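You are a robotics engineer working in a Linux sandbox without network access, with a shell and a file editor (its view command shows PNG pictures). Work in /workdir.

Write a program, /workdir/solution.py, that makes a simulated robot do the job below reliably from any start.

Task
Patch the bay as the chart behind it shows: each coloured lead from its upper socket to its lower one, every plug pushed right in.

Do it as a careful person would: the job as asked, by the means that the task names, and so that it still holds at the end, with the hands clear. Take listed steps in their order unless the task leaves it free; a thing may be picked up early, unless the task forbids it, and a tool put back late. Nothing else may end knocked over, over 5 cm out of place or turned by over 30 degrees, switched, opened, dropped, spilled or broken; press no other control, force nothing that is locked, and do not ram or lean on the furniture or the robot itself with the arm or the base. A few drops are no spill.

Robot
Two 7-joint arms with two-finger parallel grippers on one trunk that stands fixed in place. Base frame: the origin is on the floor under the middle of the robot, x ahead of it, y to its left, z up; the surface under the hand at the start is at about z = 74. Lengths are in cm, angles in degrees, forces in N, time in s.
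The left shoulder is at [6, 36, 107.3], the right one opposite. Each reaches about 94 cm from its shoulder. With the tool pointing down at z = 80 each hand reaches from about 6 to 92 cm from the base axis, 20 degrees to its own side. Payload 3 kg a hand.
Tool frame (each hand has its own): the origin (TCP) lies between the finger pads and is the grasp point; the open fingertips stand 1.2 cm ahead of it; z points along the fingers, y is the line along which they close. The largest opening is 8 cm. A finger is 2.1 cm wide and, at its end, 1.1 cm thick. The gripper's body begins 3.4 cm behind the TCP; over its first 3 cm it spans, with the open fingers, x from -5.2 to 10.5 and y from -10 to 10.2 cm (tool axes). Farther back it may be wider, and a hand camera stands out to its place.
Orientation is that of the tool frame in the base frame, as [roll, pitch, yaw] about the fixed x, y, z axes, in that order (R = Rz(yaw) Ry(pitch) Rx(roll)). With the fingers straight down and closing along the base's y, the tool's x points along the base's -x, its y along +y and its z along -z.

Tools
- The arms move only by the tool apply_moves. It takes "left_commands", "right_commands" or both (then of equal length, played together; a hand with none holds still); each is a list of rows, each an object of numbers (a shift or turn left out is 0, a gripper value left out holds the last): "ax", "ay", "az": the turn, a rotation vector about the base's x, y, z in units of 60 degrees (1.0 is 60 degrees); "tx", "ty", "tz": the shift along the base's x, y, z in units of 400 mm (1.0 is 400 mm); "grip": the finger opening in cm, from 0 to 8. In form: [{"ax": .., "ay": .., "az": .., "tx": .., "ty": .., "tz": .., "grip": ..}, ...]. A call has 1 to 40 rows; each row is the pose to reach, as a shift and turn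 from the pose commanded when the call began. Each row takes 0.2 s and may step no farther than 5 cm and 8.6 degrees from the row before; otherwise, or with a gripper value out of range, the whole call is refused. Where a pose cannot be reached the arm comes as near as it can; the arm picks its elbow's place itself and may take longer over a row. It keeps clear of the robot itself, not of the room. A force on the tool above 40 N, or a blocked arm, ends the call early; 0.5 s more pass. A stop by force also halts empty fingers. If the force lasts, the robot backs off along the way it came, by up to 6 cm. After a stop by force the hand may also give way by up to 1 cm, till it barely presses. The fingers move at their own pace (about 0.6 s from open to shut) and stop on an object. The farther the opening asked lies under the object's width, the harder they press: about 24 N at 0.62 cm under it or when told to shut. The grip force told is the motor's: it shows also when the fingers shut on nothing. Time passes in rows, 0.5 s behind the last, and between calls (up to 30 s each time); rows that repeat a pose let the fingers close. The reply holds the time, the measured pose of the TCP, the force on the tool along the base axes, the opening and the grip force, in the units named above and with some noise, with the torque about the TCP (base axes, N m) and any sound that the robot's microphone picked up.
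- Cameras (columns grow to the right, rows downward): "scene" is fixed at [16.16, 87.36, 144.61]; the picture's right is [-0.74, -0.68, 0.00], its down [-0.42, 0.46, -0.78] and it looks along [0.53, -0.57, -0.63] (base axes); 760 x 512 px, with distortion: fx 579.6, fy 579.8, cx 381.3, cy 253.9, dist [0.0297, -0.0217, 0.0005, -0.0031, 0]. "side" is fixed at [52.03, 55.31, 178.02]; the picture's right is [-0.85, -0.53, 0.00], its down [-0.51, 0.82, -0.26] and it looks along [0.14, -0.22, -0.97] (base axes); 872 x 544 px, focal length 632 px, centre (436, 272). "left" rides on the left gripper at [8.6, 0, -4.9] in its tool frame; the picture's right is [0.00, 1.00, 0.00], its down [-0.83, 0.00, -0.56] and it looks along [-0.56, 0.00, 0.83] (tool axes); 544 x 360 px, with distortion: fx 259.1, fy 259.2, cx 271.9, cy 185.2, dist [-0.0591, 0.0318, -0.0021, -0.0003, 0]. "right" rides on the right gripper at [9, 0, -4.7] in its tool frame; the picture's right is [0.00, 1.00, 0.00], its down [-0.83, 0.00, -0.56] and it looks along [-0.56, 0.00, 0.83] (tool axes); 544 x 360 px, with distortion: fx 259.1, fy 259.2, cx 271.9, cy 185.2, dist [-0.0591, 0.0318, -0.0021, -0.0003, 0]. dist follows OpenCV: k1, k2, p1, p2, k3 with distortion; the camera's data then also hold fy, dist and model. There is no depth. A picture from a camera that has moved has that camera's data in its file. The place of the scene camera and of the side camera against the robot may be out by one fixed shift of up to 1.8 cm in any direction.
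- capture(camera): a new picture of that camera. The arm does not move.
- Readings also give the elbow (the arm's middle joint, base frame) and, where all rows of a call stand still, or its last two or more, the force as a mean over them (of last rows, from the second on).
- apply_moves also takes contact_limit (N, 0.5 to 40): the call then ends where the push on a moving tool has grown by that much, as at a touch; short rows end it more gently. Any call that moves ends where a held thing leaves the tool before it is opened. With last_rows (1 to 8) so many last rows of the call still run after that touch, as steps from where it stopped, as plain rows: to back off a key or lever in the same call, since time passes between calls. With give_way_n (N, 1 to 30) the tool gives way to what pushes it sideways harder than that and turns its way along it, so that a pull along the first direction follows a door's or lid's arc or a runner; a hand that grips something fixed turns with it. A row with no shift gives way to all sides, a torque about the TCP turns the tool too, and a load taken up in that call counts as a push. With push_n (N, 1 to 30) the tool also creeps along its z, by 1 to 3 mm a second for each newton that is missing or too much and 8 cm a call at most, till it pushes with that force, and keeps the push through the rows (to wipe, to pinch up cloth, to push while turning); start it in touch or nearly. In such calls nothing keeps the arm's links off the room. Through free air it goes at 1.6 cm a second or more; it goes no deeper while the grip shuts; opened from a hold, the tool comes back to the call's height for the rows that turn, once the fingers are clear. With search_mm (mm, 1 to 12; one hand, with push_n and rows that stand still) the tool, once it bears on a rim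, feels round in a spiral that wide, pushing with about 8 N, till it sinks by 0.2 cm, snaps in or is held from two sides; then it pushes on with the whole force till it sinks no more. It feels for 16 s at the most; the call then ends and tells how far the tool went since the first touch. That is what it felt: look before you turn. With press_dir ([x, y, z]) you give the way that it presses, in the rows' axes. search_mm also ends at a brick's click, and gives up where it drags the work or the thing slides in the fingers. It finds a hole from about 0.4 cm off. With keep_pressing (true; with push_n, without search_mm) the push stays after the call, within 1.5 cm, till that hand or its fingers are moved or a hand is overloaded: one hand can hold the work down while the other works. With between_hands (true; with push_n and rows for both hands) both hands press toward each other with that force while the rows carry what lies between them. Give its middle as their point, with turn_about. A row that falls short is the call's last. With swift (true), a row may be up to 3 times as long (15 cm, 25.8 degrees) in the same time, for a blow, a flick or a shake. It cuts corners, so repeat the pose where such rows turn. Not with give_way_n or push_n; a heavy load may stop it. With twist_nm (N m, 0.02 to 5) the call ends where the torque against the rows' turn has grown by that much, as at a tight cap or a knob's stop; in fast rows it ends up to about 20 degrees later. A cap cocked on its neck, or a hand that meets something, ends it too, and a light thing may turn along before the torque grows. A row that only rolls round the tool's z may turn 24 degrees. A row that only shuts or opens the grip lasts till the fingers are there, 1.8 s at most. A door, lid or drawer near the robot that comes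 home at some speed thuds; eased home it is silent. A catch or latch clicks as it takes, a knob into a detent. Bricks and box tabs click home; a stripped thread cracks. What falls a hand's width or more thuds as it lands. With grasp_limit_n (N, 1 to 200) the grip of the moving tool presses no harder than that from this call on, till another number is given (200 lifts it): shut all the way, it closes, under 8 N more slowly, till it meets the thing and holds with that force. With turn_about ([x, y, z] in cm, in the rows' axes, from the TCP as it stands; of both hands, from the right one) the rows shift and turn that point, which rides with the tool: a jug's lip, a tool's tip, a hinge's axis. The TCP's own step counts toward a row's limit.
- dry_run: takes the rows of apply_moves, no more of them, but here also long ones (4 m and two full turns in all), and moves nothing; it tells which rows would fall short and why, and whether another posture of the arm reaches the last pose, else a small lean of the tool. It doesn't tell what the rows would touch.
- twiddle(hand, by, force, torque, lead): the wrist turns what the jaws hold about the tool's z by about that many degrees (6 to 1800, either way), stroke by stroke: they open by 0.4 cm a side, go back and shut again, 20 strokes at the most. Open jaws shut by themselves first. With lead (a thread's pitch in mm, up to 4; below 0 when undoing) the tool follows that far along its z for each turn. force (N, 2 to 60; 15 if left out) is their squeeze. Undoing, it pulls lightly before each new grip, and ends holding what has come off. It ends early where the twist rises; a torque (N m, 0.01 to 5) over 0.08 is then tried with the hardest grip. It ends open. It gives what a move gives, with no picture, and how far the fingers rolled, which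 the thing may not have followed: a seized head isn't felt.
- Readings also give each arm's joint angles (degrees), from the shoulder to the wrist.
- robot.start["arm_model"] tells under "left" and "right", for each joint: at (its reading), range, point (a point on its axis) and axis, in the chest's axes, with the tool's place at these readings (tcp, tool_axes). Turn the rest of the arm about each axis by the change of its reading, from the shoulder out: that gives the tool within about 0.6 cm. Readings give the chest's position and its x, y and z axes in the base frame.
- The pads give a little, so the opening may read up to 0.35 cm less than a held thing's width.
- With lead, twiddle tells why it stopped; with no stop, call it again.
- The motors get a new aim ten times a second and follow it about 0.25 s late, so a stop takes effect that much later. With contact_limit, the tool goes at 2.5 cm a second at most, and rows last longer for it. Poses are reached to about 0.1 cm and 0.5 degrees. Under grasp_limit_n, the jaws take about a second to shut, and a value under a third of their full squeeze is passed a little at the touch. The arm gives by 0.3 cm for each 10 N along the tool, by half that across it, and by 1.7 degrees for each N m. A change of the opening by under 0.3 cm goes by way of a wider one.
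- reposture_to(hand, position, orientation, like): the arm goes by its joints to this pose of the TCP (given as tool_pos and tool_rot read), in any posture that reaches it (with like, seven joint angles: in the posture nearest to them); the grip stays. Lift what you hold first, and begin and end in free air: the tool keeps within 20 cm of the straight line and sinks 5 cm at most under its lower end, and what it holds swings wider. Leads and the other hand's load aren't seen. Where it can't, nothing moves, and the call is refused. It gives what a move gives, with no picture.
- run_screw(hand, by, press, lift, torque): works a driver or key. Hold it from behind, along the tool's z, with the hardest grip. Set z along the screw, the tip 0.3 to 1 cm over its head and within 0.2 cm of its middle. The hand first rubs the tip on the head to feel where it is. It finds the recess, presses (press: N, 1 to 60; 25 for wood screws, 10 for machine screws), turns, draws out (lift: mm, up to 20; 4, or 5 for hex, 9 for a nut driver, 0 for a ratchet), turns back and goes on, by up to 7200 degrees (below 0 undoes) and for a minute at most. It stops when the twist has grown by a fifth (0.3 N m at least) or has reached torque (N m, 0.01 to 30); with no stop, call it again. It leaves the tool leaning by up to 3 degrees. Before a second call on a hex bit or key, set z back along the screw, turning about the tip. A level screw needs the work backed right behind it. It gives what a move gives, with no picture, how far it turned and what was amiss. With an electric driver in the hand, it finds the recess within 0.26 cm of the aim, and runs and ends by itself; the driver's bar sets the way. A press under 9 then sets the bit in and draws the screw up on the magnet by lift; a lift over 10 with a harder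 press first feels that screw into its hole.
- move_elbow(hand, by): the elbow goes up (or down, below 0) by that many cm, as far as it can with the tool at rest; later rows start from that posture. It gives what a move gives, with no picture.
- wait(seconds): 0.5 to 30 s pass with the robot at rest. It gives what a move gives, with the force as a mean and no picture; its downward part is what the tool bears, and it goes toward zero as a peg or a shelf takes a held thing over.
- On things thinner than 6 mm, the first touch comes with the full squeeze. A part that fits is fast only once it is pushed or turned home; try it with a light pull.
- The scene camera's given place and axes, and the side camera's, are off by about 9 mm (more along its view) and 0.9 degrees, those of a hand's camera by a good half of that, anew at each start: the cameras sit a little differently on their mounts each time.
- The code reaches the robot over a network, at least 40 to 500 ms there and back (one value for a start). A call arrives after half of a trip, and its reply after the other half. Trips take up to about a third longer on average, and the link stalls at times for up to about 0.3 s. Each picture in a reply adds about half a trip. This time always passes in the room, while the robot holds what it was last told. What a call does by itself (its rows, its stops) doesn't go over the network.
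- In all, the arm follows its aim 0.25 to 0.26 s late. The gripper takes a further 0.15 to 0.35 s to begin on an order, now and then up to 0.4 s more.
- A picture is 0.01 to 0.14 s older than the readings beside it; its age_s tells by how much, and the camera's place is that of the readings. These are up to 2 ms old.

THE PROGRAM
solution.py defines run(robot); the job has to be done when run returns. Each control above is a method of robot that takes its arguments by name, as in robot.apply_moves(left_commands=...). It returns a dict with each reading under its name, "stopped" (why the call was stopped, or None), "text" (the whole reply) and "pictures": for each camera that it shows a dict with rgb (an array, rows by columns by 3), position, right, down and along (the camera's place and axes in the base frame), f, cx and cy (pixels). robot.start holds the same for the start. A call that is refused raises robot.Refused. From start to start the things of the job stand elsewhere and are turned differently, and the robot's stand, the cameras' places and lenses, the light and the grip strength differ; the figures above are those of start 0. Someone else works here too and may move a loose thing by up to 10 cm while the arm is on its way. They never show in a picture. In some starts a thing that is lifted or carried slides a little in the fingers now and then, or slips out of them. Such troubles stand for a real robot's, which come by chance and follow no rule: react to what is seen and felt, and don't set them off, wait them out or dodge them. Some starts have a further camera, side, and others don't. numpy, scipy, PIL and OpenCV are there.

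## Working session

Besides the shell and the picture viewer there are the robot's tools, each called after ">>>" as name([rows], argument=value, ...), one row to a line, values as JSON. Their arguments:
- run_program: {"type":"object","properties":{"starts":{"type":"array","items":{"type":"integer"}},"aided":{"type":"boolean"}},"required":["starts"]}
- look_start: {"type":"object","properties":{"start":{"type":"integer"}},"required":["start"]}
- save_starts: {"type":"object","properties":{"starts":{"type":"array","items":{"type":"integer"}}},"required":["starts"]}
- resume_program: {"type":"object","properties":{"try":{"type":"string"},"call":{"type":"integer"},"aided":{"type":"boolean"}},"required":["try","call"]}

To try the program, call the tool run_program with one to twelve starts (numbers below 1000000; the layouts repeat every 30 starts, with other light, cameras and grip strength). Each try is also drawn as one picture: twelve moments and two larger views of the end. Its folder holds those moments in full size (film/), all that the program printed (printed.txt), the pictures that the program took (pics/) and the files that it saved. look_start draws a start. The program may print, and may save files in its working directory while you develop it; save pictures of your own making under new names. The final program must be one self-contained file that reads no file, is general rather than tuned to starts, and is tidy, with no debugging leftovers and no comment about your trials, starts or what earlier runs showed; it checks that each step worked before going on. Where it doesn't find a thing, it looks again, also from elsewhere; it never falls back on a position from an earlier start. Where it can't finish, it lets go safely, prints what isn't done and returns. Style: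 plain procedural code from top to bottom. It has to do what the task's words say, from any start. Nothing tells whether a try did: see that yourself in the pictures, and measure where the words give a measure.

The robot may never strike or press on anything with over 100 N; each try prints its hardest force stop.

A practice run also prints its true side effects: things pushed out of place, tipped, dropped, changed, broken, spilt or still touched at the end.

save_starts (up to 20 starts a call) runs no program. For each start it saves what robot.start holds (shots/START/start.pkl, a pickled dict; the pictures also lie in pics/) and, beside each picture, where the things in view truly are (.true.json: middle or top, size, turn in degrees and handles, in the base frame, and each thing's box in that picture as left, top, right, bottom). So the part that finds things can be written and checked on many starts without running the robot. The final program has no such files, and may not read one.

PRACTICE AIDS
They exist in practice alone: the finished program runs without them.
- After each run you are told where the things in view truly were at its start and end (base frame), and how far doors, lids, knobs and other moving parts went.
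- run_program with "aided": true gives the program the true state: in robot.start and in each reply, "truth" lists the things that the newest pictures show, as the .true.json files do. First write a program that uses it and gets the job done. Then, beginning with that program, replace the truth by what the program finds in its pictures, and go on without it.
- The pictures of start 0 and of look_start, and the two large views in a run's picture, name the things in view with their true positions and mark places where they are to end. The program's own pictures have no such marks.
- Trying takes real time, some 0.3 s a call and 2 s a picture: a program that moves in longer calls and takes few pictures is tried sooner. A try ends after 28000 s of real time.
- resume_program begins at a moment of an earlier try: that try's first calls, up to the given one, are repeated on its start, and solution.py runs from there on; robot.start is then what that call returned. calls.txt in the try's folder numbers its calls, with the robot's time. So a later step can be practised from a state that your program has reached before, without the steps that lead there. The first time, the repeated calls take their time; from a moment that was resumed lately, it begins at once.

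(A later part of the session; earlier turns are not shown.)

View /workdir/tmp/v.png

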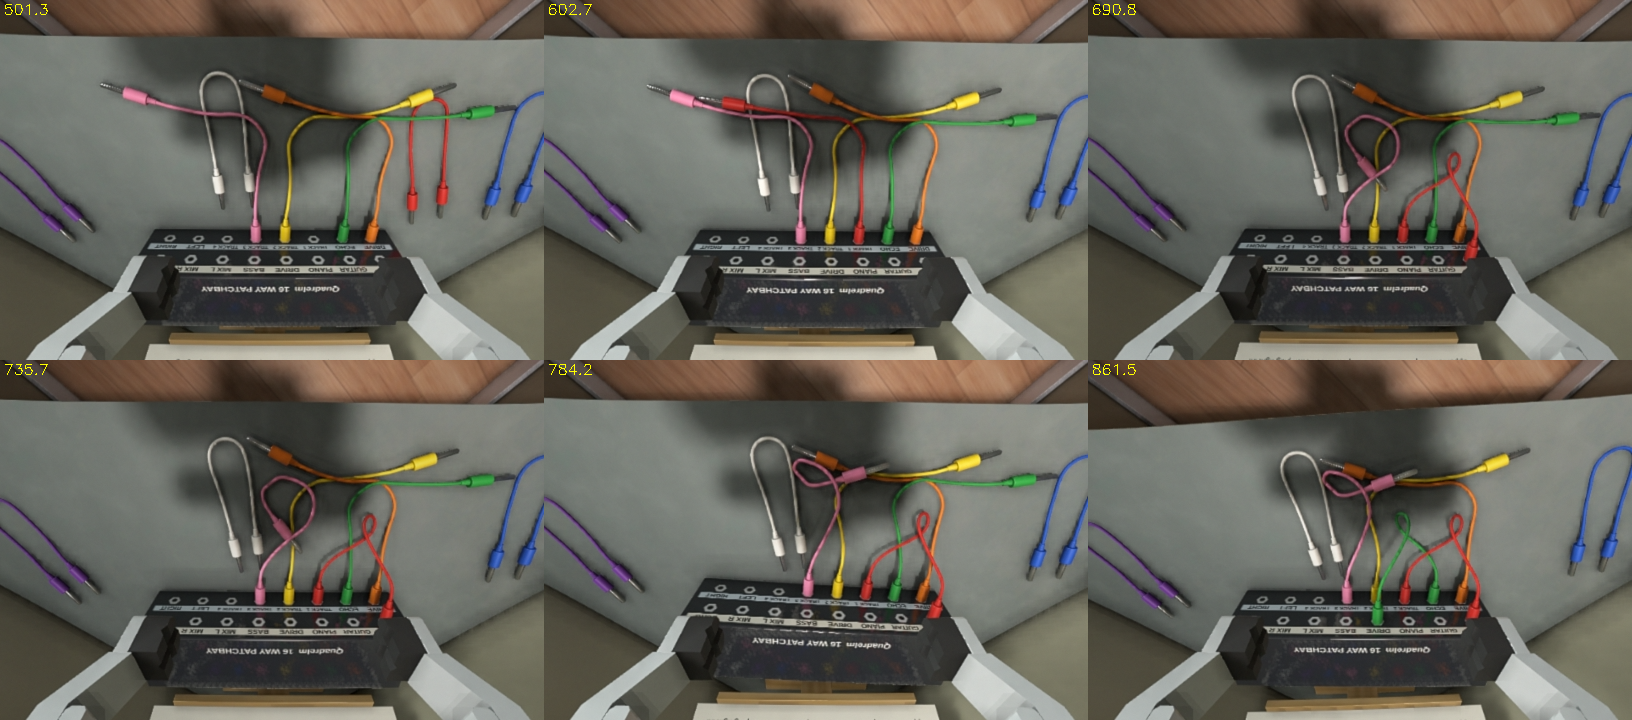

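>>> run_program(starts=[606,639,673,705,740,751,782,814,848,881,916,948], aided=false)

```text
start 606: the program ran to its end; ended at 1407 s after 568 calls; force stops 0; side effects: none; picture: runs/027_start606/film.png
truly, at the start (base frame, cm): red patch lead middle [67.0, 56.9, 74.3]; red plug middle [76.5, 59.0, 74.7], turned -90.0 degrees; red plug middle [76.5, 54.7, 74.7], turned -90.0 degrees; orange patch lead middle [67.0, 13.9, 74.3]; orange plug middle [76.5, 16.0, 74.7], turned -90.0 degrees; orange plug middle [76.5, 11.7, 74.7], turned -90.0 degrees; yellow patch lead middle [67.0, 39.7, 74.3]; yellow plug middle [76.5, 41.8, 74.7], turned -90.0 degrees; yellow plug middle [76.5, 37.5, 74.7], turned -90.0 degrees; green patch lead middle [67.0, 22.4, 74.3]; green plug middle [76.5, 24.6, 74.7], turned -90.0 degrees; green plug middle [76.5, 20.3, 74.7], turned -90.0 degrees; blue patch lead middle [75.3, 67.9, 74.3]; blue plug middle [84.9, 69.5, 74.7], turned -93.0 degrees; blue plug middle [84.6, 65.2, 74.7], turned -93.0 degrees; purple patch lead middle [72.0, 4.2, 74.3]
truly, at the end (base frame, cm): red patch lead middle [74.0, 46.2, 76.7]; red plug middle [82.8, 50.1, 81.0], turned -90.0 degrees; red plug middle [82.8, 41.7, 76.8], turned -90.0 degrees; orange patch lead middle [73.8, 47.4, 77.0]; orange plug middle [82.7, 50.1, 76.8], turned -90.0 degrees; orange plug middle [82.8, 45.9, 81.0], turned -90.0 degrees; yellow patch lead middle [73.9, 40.2, 76.9]; yellow plug middle [82.8, 41.7, 81.0], turned -90.0 degrees; yellow plug middle [82.8, 37.5, 76.8], turned -90.0 degrees; green patch lead middle [74.5, 41.2, 77.3]; green plug middle [82.8, 37.5, 81.0], turned -90.0 degrees; green plug middle [82.8, 45.8, 76.8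], turned -90.0 degrees; blue patch lead middle [74.0, 29.7, 77.1]; blue plug middle [82.8, 33.3, 81.0], turned -90.0 degrees; blue plug middle [82.8, 29.1, 76.8], turned -90.0 degrees; purple patch lead middle [74.0, 27.0, 77.5]
The bay is patched as the chart shows.

start 639: the program ran to its end; ended at 1373 s after 563 calls; force stops 0; side effects: none; picture: runs/027_start639/film.png
truly, at the start (base frame, cm): red patch lead middle [70.5, 58.6, 74.3]; red plug middle [79.8, 61.3, 74.7], turned -87.0 degrees; red plug middle [80.1, 57.0, 74.7], turned -87.0 degrees; orange patch lead middle [67.0, 13.9, 74.3]; orange plug middle [76.5, 16.0, 74.7], turned -90.0 degrees; orange plug middle [76.5, 11.7, 74.7], turned -90.0 degrees; yellow patch lead middle [67.1, 39.7, 74.3]; yellow plug middle [76.5, 41.8, 74.7], turned -90.0 degrees; yellow plug middle [76.5, 37.5, 74.7], turned -90.0 degrees; green patch lead middle [67.1, 22.4, 74.3]; green plug middle [76.5, 24.6, 74.7], turned -90.0 degrees; green plug middle [76.5, 20.3, 74.7], turned -90.0 degrees; blue patch lead middle [70.5, 73.2, 74.3]; blue plug middle [80.1, 71.6, 74.7], turned -113.0 degrees; blue plug middle [78.4, 67.6, 74.7], turned -113.0 degrees; purple patch lead middle [72.7, 3.1, 74.3]
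truly, at the end (base frame, cm): red patch lead middle [73.9, 46.2, 76.9]; red plug middle [82.8, 50.0, 81.0], turned -90.0 degrees; red plug middle [82.8, 41.6, 76.8], turned -90.0 degrees; orange patch lead middle [73.8, 47.5, 77.0]; orange plug middle [82.8, 50.0, 76.8], turned -90.0 degrees; orange plug middle [82.8, 45.8, 81.0], turned -90.0 degrees; yellow patch lead middle [73.9, 40.2, 76.8]; yellow plug middle [82.8, 41.6, 81.0], turned -90.0 degrees; yellow plug middle [82.8, 37.4, 76.8], turned -90.0 degrees; green patch lead middle [74.5, 41.1, 77.5]; green plug middle [82.8, 37.4, 81.0], turned -90.0 degrees; green plug middle [82.8, 45.8, 76.8], turned -90.0 degrees; blue patch lead middle [74.0, 29.6, 77.2]; blue plug middle [82.8, 33.2, 81.0], turned -90.0 degrees; blue plug middle [82.8, 29.0, 76.8], turned -90.0 degrees; purple patch lead middle [74.0, 26.9, 77.6]
The bay is patched as the chart shows.

start 673: the program ran to its end; ended at 1240 s after 531 calls; force stops 0; side effects: none; picture: runs/027_start673/film.png
truly, at the start (base frame, cm): red patch lead middle [67.1, 56.8, 74.3]; red plug middle [76.5, 59.0, 74.7], turned -90.0 degrees; red plug middle [76.5, 54.7, 74.7], turned -90.0 degrees; orange patch lead middle [66.1, 14.2, 74.3]; orange plug middle [75.6, 16.0, 74.7], turned -92.0 degrees; orange plug middle [75.4, 11.7, 74.7], turned -92.0 degrees; yellow patch lead middle [67.1, 39.7, 74.3]; yellow plug middle [76.5, 41.8, 74.7], turned -90.0 degrees; yellow plug middle [76.5, 37.5, 74.7], turned -90.0 degrees; green patch lead middle [67.1, 22.4, 74.3]; green plug middle [76.5, 24.6, 74.7], turned -90.0 degrees; green plug middle [76.5, 20.3, 74.7], turned -90.0 degrees; blue patch lead middle [65.8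, 70.0, 74.3]; blue plug middle [75.5, 69.2, 74.7], turned -108.0 degrees; blue plug middle [74.2, 65.1, 74.7], turned -108.0 degrees; purple patch lead middle [61.4, 6.8, 74.3]
truly, at the end (base frame, cm): red patch lead middle [74.0, 46.3, 76.8]; red plug middle [82.8, 50.0, 81.0], turned -90.0 degrees; red plug middle [82.8, 41.6, 76.8], turned -90.0 degrees; orange patch lead middle [73.8, 47.4, 77.0]; orange plug middle [82.8, 50.0, 76.8], turned -90.0 degrees; orange plug middle [82.8, 45.8, 81.0], turned -90.0 degrees; yellow patch lead middle [73.9, 40.2, 76.8]; yellow plug middle [82.8, 41.6, 81.0], turned -90.0 degrees; yellow plug middle [82.8, 37.4, 76.8], turned -90.0 degrees; green patch lead middle [74.4, 41.1, 77.5]; green plug middle [82.8, 37.4, 81.0], turned -90.0 degrees; green plug middle [82.8, 45.8, 76.8], turned -90.0 degrees; blue patch lead middle [73.9, 29.8, 77.3]; blue plug middle [82.8, 33.2, 81.0], turned -90.0 degrees; blue plug middle [82.8, 29.0, 76.8], turned -90.0 degrees; purple patch lead middle [74.0, 27.1, 77.5]
The bay is patched as the chart shows.

start 705: the program ran to its end; ended at 1349 s after 575 calls; force stops 0; side effects: none; picture: runs/027_start705/film.png
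truly, at the start (base frame, cm): red patch lead middle [67.0, 56.9, 74.3]; red plug middle [76.5, 59.0, 74.7], turned -90.0 degrees; red plug middle [76.5, 54.7, 74.7], turned -90.0 degrees; orange patch lead middle [67.9, 12.3, 74.3]; orange plug middle [76.6, 16.4, 74.7], turned -78.0 degrees; orange plug middle [77.5, 12.2, 74.7], turned -78.0 degrees; yellow patch lead middle [67.0, 39.7, 74.3]; yellow plug middle [76.5, 41.8, 74.7], turned -90.0 degrees; yellow plug middle [76.5, 37.5, 74.7], turned -90.0 degrees; green patch lead middle [67.0, 22.4, 74.3]; green plug middle [76.5, 24.6, 74.7], turned -90.0 degrees; green plug middle [76.5, 20.3, 74.7], turned -90.0 degrees; blue patch lead middle [72.4, 73.5, 74.3]; blue plug middle [81.8, 71.3, 74.7], turned -116.0 degrees; blue plug middle [79.9, 67.5, 74.7], turned -116.0 degrees; purple patch lead middle [62.7, 10.8, 74.5]
truly, at the end (base frame, cm): red patch lead middle [74.0, 46.3, 76.7]; red plug middle [82.8, 50.1, 81.0], turned -90.0 degrees; red plug middle [82.8, 41.7, 76.8], turned -90.0 degrees; orange patch lead middle [73.8, 47.4, 77.0]; orange plug middle [82.8, 50.1, 76.8], turned -90.0 degrees; orange plug middle [82.8, 45.9, 81.0], turned -90.0 degrees; yellow patch lead middle [73.9, 40.2, 76.9]; yellow plug middle [82.8, 41.7, 81.0], turned -90.0 degrees; yellow plug middle [82.8, 37.5, 76.8], turned -90.0 degrees; green patch lead middle [74.4, 41.1, 77.4]; green plug middle [82.8, 37.5, 81.0], turned -90.0 degrees; green plug middle [82.8, 45.8, 76.8], turned -90.0 degrees; blue patch lead middle [74.0, 29.7, 77.1]; blue plug middle [82.8, 33.3, 81.0], turned -90.0 degrees; blue plug middle [82.8, 29.1, 76.8], turned -90.0 degrees; purple patch lead middle [74.1, 27.2, 77.3]
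The bay is patched as the chart shows.

start 740: the program ran to its end; ended at 1360 s after 573 calls; force stops 0; side effects: none; picture: runs/027_start740/film.png
truly, at the start (base frame, cm): red patch lead middle [67.1, 56.8, 74.3]; red plug middle [76.5, 59.0, 74.7], turned -90.0 degrees; red plug middle [76.5, 54.7, 74.7], turned -90.0 degrees; orange patch lead middle [68.9, 13.7, 74.3]; orange plug middle [78.4, 15.5, 74.7], turned -92.0 degrees; orange plug middle [78.3, 11.2, 74.7], turned -92.0 degrees; yellow patch lead middle [67.1, 39.7, 74.3]; yellow plug middle [76.5, 41.8, 74.7], turned -90.0 degrees; yellow plug middle [76.5, 37.5, 74.7], turned -90.0 degrees; green patch lead middle [67.1, 22.4, 74.3]; green plug middle [76.5, 24.6, 74.7], turned -90.0 degrees; green plug middle [76.5, 20.3, 74.7], turned -90.0 degrees; blue patch lead middle [69.8, 70.8, 74.3]; blue plug middle [79.0, 73.6, 74.7], turned -86.0 degrees; blue plug middle [79.3, 69.3, 74.7], turned -86.0 degrees; purple patch lead middle [76.1, 8.8, 74.3]
truly, at the end (base frame, cm): red patch lead middle [74.1, 46.2, 76.6]; red plug middle [82.8, 50.0, 81.0], turned -90.0 degrees; red plug middle [82.8, 41.6, 76.8], turned -90.0 degrees; orange patch lead middle [73.9, 47.2, 76.9]; orange plug middle [82.8, 50.0, 76.8], turned -90.0 degrees; orange plug middle [82.8, 45.8, 81.0], turned -90.0 degrees; yellow patch lead middle [73.8, 40.1, 77.0]; yellow plug middle [82.8, 41.6, 81.0], turned -90.0 degrees; yellow plug middle [82.8, 37.4, 76.8], turned -90.0 degrees; green patch lead middle [74.5, 41.0, 77.3]; green plug middle [82.8, 37.4, 81.0], turned -90.0 degrees; green plug middle [82.8, 45.8, 76.8], turned -90.0 degrees; blue patch lead middle [73.6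, 31.3, 77.7]; blue plug middle [82.8, 33.2, 81.0], turned -90.0 degrees; blue plug middle [82.8, 29.0, 76.8], turned -90.0 degrees; purple patch lead middle [74.0, 26.2, 76.8]
The bay is patched as the chart shows.

start 751: the program ran to its end; ended at 1285 s after 550 calls; force stops 0; side effects: none; picture: runs/027_start751/film.png
truly, at the start (base frame, cm): red patch lead middle [67.0, 56.9, 74.3]; red plug middle [76.5, 59.0, 74.7], turned -90.0 degrees; red plug middle [76.5, 54.7, 74.7], turned -90.0 degrees; orange patch lead middle [72.8, 6.4, 74.3]; orange plug middle [81.6, 10.5, 74.7], turned -78.0 degrees; orange plug middle [82.5, 6.3, 74.7], turned -78.0 degrees; yellow patch lead middle [67.0, 39.7, 74.3]; yellow plug middle [76.5, 41.8, 74.7], turned -90.0 degrees; yellow plug middle [76.5, 37.5, 74.7], turned -90.0 degrees; green patch lead middle [67.0, 22.4, 74.3]; green plug middle [76.5, 24.6, 74.7], turned -90.0 degrees; green plug middle [76.5, 20.3, 74.7], turned -90.0 degrees; blue patch lead middle [73.0, 68.3, 74.3]; blue plug middle [82.1, 65.1, 74.7], turned -122.0 degrees; blue plug middle [79.8, 61.5, 74.7], turned -122.0 degrees; purple patch lead middle [65.1, -0.2, 74.3]
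truly, at the end (base frame, cm): red patch lead middle [73.9, 46.2, 77.0]; red plug middle [82.8, 50.1, 81.0], turned -90.0 degrees; red plug middle [82.8, 41.7, 76.8], turned -90.0 degrees; orange patch lead middle [73.8, 47.4, 77.0]; orange plug middle [82.8, 50.1, 76.8], turned -90.0 degrees; orange plug middle [82.8, 45.8, 81.0], turned -90.0 degrees; yellow patch lead middle [73.9, 40.2, 76.9]; yellow plug middle [82.8, 41.7, 81.0], turned -90.0 degrees; yellow plug middle [82.8, 37.5, 76.8], turned -90.0 degrees; green patch lead middle [74.5, 41.1, 77.5]; green plug middle [82.8, 37.5, 81.0], turned -90.0 degrees; green plug middle [82.8, 45.8, 76.8], turned -90.0 degrees; blue patch lead middle [74.2, 29.3, 77.2]; blue plug middle [82.8, 33.3, 81.0], turned -90.0 degrees; blue plug middle [82.8, 29.0, 76.8], turned -90.0 degrees; purple patch lead middle [74.1, 26.3, 77.8]
The bay is patched as the chart shows.

start 782: the program ran to its end; ended at 1390 s after 579 calls; force stops 0; side effects: none; picture: runs/027_start782/film.png
truly, at the start (base frame, cm): red patch lead middle [70.9, 58.5, 74.3]; red plug middle [80.0, 62.0, 74.7], turned -82.0 degrees; red plug middle [80.6, 57.7, 74.7], turned -82.0 degrees; orange patch lead middle [70.9, 13.1, 74.3]; orange plug middle [80.6, 13.2, 74.7], turned -102.0 degrees; orange plug middle [79.7, 9.0, 74.7], turned -102.0 degrees; yellow patch lead middle [67.0, 39.7, 74.3]; yellow plug middle [76.5, 41.8, 74.7], turned -90.0 degrees; yellow plug middle [76.5, 37.5, 74.7], turned -90.0 degrees; green patch lead middle [66.8, 24.8, 74.3]; green plug middle [76.3, 22.8, 74.7], turned -115.0 degrees; green plug middle [74.5, 18.9, 74.7], turned -115.0 degrees; blue patch lead middle [75.2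, 67.0, 74.3]; blue plug middle [84.6, 69.2, 74.7], turned -90.0 degrees; blue plug middle [84.6, 64.9, 74.7], turned -90.0 degrees; purple patch lead middle [62.3, 4.6, 74.3]
truly, at the end (base frame, cm): red patch lead middle [74.4, 46.2, 77.7]; red plug middle [82.8, 41.7, 76.8], turned -90.0 degrees; red plug middle [82.8, 50.0, 81.0], turned -90.0 degrees; orange patch lead middle [74.1, 48.1, 76.6]; orange plug middle [82.8, 50.1, 76.8], turned -90.0 degrees; orange plug middle [82.8, 45.9, 81.0], turned -89.0 degrees; yellow patch lead middle [73.8, 40.2, 77.1]; yellow plug middle [82.8, 41.7, 81.0], turned -90.0 degrees; yellow plug middle [82.8, 37.5, 76.8], turned -90.0 degrees; green patch lead middle [74.7, 40.8, 77.0]; green plug middle [82.8, 37.5, 81.0], turned -90.0 degrees; green plug middle [82.8, 45.8, 76.8], turned -90.0 degrees; blue patch lead middle [73.9, 29.9, 77.2]; blue plug middle [82.8, 33.3, 81.0], turned -90.0 degrees; blue plug middle [82.8, 29.1, 76.8], turned -90.0 degrees; purple patch lead middle [74.0, 27.1, 77.5]
The bay is patched as the chart shows.

start 814: the program ran to its end; ended at 1396 s after 539 calls; force stops 0; side effects: none; picture: runs/027_start814/film.png
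truly, at the start (base frame, cm): red patch lead middle [66.6, 55.4, 74.3]; red plug middle [75.6, 59.0, 74.7], turned -81.0 degrees; red plug middle [76.2, 54.8, 74.7], turned -81.0 degrees; orange patch lead middle [67.0, 13.9, 74.3]; orange plug middle [76.5, 16.0, 74.7], turned -90.0 degrees; orange plug middle [76.5, 11.7, 74.7], turned -90.0 degrees; yellow patch lead middle [67.0, 39.7, 74.3]; yellow plug middle [76.5, 41.8, 74.7], turned -90.0 degrees; yellow plug middle [76.5, 37.5, 74.7], turned -90.0 degrees; green patch lead middle [67.0, 22.4, 74.3]; green plug middle [76.5, 24.6, 74.7], turned -90.0 degrees; green plug middle [76.5, 20.3, 74.7], turned -90.0 degrees; blue patch lead middle [70.0, 67.7, 74.3]; blue plug middle [79.6, 68.5, 74.7], turned -98.0 degrees; blue plug middle [79.0, 64.2, 74.7], turned -98.0 degrees; purple patch lead middle [74.6, 7.8, 74.3]
truly, at the end (base frame, cm): red patch lead middle [74.0, 46.3, 76.8]; red plug middle [82.8, 50.1, 81.0], turned -90.0 degrees; red plug middle [82.8, 41.7, 76.8], turned -90.0 degrees; orange patch lead middle [73.8, 47.4, 77.0]; orange plug middle [82.8, 50.1, 76.8], turned -90.0 degrees; orange plug middle [82.8, 45.9, 81.0], turned -90.0 degrees; yellow patch lead middle [73.9, 40.3, 76.9]; yellow plug middle [82.8, 41.7, 81.0], turned -90.0 degrees; yellow plug middle [82.8, 37.5, 76.8], turned -90.0 degrees; green patch lead middle [74.4, 41.1, 77.5]; green plug middle [82.8, 37.5, 81.0], turned -90.0 degrees; green plug middle [82.8, 45.8, 76.8], turned -90.0 degrees; blue patch lead middle [74.0, 29.6, 77.2]; blue plug middle [82.8, 33.3, 81.0], turned -90.0 degrees; blue plug middle [82.8, 29.1, 76.8], turned -90.0 degrees; purple patch lead middle [74.1, 26.8, 77.5]
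The bay is patched as the chart shows.

start 848: the program ran to its end; ended at 1284 s after 544 calls; force stops 0; side effects: none; picture: runs/027_start848/film.png
truly, at the start (base frame, cm): red patch lead middle [66.5, 57.9, 74.3]; red plug middle [76.1, 59.0, 74.7], turned -96.0 degrees; red plug middle [75.6, 54.7, 74.7], turned -96.0 degrees; orange patch lead middle [74.2, 6.5, 74.3]; orange plug middle [82.8, 10.1, 74.7], turned -73.0 degrees; orange plug middle [84.0, 6.0, 74.7], turned -73.0 degrees; yellow patch lead middle [67.0, 39.7, 74.3]; yellow plug middle [76.5, 41.8, 74.7], turned -90.0 degrees; yellow plug middle [76.5, 37.5, 74.7], turned -90.0 degrees; green patch lead middle [67.3, 20.5, 74.3]; green plug middle [76.9, 21.7, 74.7], turned -96.0 degrees; green plug middle [76.5, 17.5, 74.7], turned -96.0 degrees; blue patch lead middle [64.8, 68.5, 74.3]; blue plug middle [74.2, 70.8, 74.7], turned -89.0 degrees; blue plug middle [74.3, 66.5, 74.7], turned -89.0 degrees; purple patch lead middle [67.1, 2.3, 74.3]
truly, at the end (base frame, cm): red patch lead middle [73.9, 46.3, 76.9]; red plug middle [82.8, 50.1, 81.0], turned -90.0 degrees; red plug middle [82.8, 41.7, 76.8], turned -90.0 degrees; orange patch lead middle [73.8, 48.4, 77.0]; orange plug middle [82.8, 50.1, 76.8], turned -90.0 degrees; orange plug middle [82.8, 45.9, 81.0], turned -90.0 degrees; yellow patch lead middle [73.9, 40.2, 76.9]; yellow plug middle [82.8, 41.7, 81.0], turned -90.0 degrees; yellow plug middle [82.8, 37.5, 76.8], turned -90.0 degrees; green patch lead middle [74.5, 40.9, 77.4]; green plug middle [82.8, 37.5, 81.0], turned -90.0 degrees; green plug middle [82.8, 45.8, 76.8], turned -90.0 degrees; blue patch lead middle [74.1,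 29.5, 77.3]; blue plug middle [82.8, 33.3, 81.0], turned -90.0 degrees; blue plug middle [82.8, 29.0, 76.8], turned -90.0 degrees; purple patch lead middle [74.3, 26.6, 77.5]
The bay is patched as the chart shows.

start 881: the program ran to its end; ended at 1394 s after 542 calls; force stops 0; side effects: none; picture: runs/027_start881/film.png
truly, at the start (base frame, cm): red patch lead middle [68.7, 56.6, 74.3]; red plug middle [78.0, 59.4, 74.7], turned -86.0 degrees; red plug middle [78.3, 55.1, 74.7], turned -86.0 degrees; orange patch lead middle [68.9, 14.1, 74.3]; orange plug middle [78.6, 14.9, 74.7], turned -98.0 degrees; orange plug middle [78.0, 10.7, 74.7], turned -98.0 degrees; yellow patch lead middle [67.0, 39.7, 74.3]; yellow plug middle [76.5, 41.8, 74.7], turned -90.0 degrees; yellow plug middle [76.5, 37.5, 74.7], turned -90.0 degrees; green patch lead middle [66.2, 23.5, 74.3]; green plug middle [75.7, 25.3, 74.7], turned -93.0 degrees; green plug middle [75.5, 21.0, 74.7], turned -93.0 degrees; blue patch lead middle [74.2, 66.0, 74.3]; blue plug middle [82.5, 71.0, 74.7], turned -72.0 degrees; blue plug middle [83.8, 66.9, 74.7], turned -72.0 degrees; purple patch lead middle [68.0, 2.3, 74.3]
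truly, at the end (base frame, cm): red patch lead middle [74.0, 46.3, 76.8]; red plug middle [82.8, 50.1, 81.0], turned -90.0 degrees; red plug middle [82.8, 41.7, 76.8], turned -90.0 degrees; orange patch lead middle [73.8, 47.5, 77.0]; orange plug middle [82.8, 50.1, 76.8], turned -90.0 degrees; orange plug middle [82.8, 45.9, 81.0], turned -90.0 degrees; yellow patch lead middle [73.9, 40.2, 76.9]; yellow plug middle [82.8, 41.7, 81.0], turned -90.0 degrees; yellow plug middle [82.8, 37.5, 76.8], turned -90.0 degrees; green patch lead middle [74.4, 41.1, 77.5]; green plug middle [82.8, 37.5, 81.0], turned -90.0 degrees; green plug middle [82.8, 45.8, 76.8], turned -90.0 degrees; blue patch lead middle [74.1, 29.4, 77.2]; blue plug middle [82.8, 33.3, 81.0], turned -90.0 degrees; blue plug middle [82.8, 29.1, 76.8], turned -90.0 degrees; purple patch lead middle [74.2, 26.8, 77.5]
The bay is patched as the chart shows.

start 916: the program ran to its end; ended at 1403 s after 605 calls; force stops 0; side effects: none; picture: runs/027_start916/film.png
truly, at the start (base frame, cm): red patch lead middle [67.0, 56.9, 74.3]; red plug middle [76.5, 59.0, 74.7], turned -90.0 degrees; red plug middle [76.5, 54.7, 74.7], turned -90.0 degrees; orange patch lead middle [67.0, 13.9, 74.3]; orange plug middle [76.5, 16.0, 74.7], turned -90.0 degrees; orange plug middle [76.5, 11.7, 74.7], turned -90.0 degrees; yellow patch lead middle [67.0, 39.7, 74.3]; yellow plug middle [76.5, 41.8, 74.7], turned -90.0 degrees; yellow plug middle [76.5, 37.5, 74.7], turned -90.0 degrees; green patch lead middle [67.0, 22.4, 74.3]; green plug middle [76.5, 24.6, 74.7], turned -90.0 degrees; green plug middle [76.5, 20.3, 74.7], turned -90.0 degrees; blue patch lead middle [67.5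, 73.2, 74.3]; blue plug middle [76.8, 70.4, 74.7], turned -120.0 degrees; blue plug middle [74.6, 66.6, 74.7], turned -120.0 degrees; purple patch lead middle [69.5, -3.6, 74.3]
truly, at the end (base frame, cm): red patch lead middle [74.0, 46.2, 76.6]; red plug middle [82.8, 50.1, 81.0], turned -90.0 degrees; red plug middle [82.8, 41.7, 76.8], turned -90.0 degrees; orange patch lead middle [73.8, 47.4, 77.0]; orange plug middle [82.8, 50.1, 76.8], turned -90.0 degrees; orange plug middle [82.8, 45.9, 81.0], turned -90.0 degrees; yellow patch lead middle [73.9, 40.2, 76.9]; yellow plug middle [82.8, 41.7, 81.0], turned -90.0 degrees; yellow plug middle [82.8, 37.5, 76.8], turned -90.0 degrees; green patch lead middle [74.4, 41.1, 77.4]; green plug middle [82.8, 37.5, 81.0], turned -90.0 degrees; green plug middle [82.8, 45.8, 76.8], turned -90.0 degrees; blue patch lead middle [74.0, 29.9, 77.0]; blue plug middle [82.8, 33.3, 81.0], turned -90.0 degrees; blue plug middle [82.8, 29.1, 76.8], turned -90.0 degrees; purple patch lead middle [74.0, 27.2, 77.5]
The bay is patched as the chart shows.

start 948: the program ran to its end; ended at 1579 s after 615 calls; force stops 0; side effects: none; picture: runs/027_start948/film.png
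truly, at the start (base frame, cm): red patch lead middle [73.9, 56.9, 74.3]; red plug middle [81.4, 63.0, 74.7], turned -63.0 degrees; red plug middle [83.3, 59.2, 74.7], turned -63.0 degrees; orange patch lead middle [75.6, 9.4, 74.3]; orange plug middle [85.2, 8.2, 74.7], turned -110.0 degrees; orange plug middle [83.7, 4.1, 74.7], turned -110.0 degrees; yellow patch lead middle [67.0, 39.7, 74.3]; yellow plug middle [76.5, 41.8, 74.7], turned -90.0 degrees; yellow plug middle [76.5, 37.5, 74.7], turned -90.0 degrees; green patch lead middle [65.3, 22.6, 74.3]; green plug middle [74.5, 25.4, 74.7], turned -86.0 degrees; green plug middle [74.9, 21.1, 74.7], turned -86.0 degrees; blue patch lead middle [62.8, 72.3, 74.3]; blue plug middle [71.9, 68.8, 74.7], turned -124.0 degrees; blue plug middle [69.4, 65.3, 74.7], turned -124.0 degrees; purple patch lead middle [64.1, 0.7, 74.3]
truly, at the end (base frame, cm): red patch lead middle [74.8, 45.5, 77.0]; red plug middle [82.8, 41.7, 76.8], turned -90.0 degrees; red plug middle [82.8, 50.0, 81.0], turned -90.0 degrees; orange patch lead middle [74.0, 47.1, 76.8]; orange plug middle [82.8, 50.1, 76.8], turned -90.0 degrees; orange plug middle [82.8, 45.9, 81.0], turned -90.0 degrees; yellow patch lead middle [73.6, 39.7, 77.6]; yellow plug middle [82.8, 41.7, 81.0], turned -90.0 degrees; yellow plug middle [82.8, 37.5, 76.8], turned -90.0 degrees; green patch lead middle [74.4, 43.0, 78.0]; green plug middle [82.8, 37.5, 81.0], turned -90.0 degrees; green plug middle [82.8, 45.8, 76.8], turned -90.0 degrees; blue patch lead middle [74.1, 29.5, 77.3]; blue plug middle [82.8, 33.3, 81.0], turned -90.0 degrees; blue plug middle [82.8, 29.1, 76.8], turned -90.0 degrees; purple patch lead middle [74.3, 26.6, 77.5]
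The bay is patched as the chart shows.
```

```bash
cd /workdir; cat tmp/ends.py; python3 tmp/ends.py 027
```

```text
# ends.py PREFIX : the last survey's middle picture of each run, cropped on the bay
import sys,glob,os,cv2,numpy as np,json
ims=[]
for d in sorted(glob.glob(f'/workdir/runs/{sys.argv[1]}*')):
    fs=sorted(glob.glob(d+'/pics/*_left.png'),key=lambda f:int(os.path.basename(f).split('_')[0]))
    im=cv2.imread(fs[-3])[135:285,140:405];im=cv2.resize(im,None,fx=2,fy=2,interpolation=cv2.INTER_CUBIC)
    cv2.putText(im,d.split('/')[-1],(3,14),0,0.5,(0,255,255),1);ims.append(im)
while len(ims)%3: ims.append(ims[0]*0)
cv2.imwrite('/workdir/tmp/v.png',np.vstack([np.hstack(ims[i:i+3]) for i in range(0,len(ims),3)]))
```

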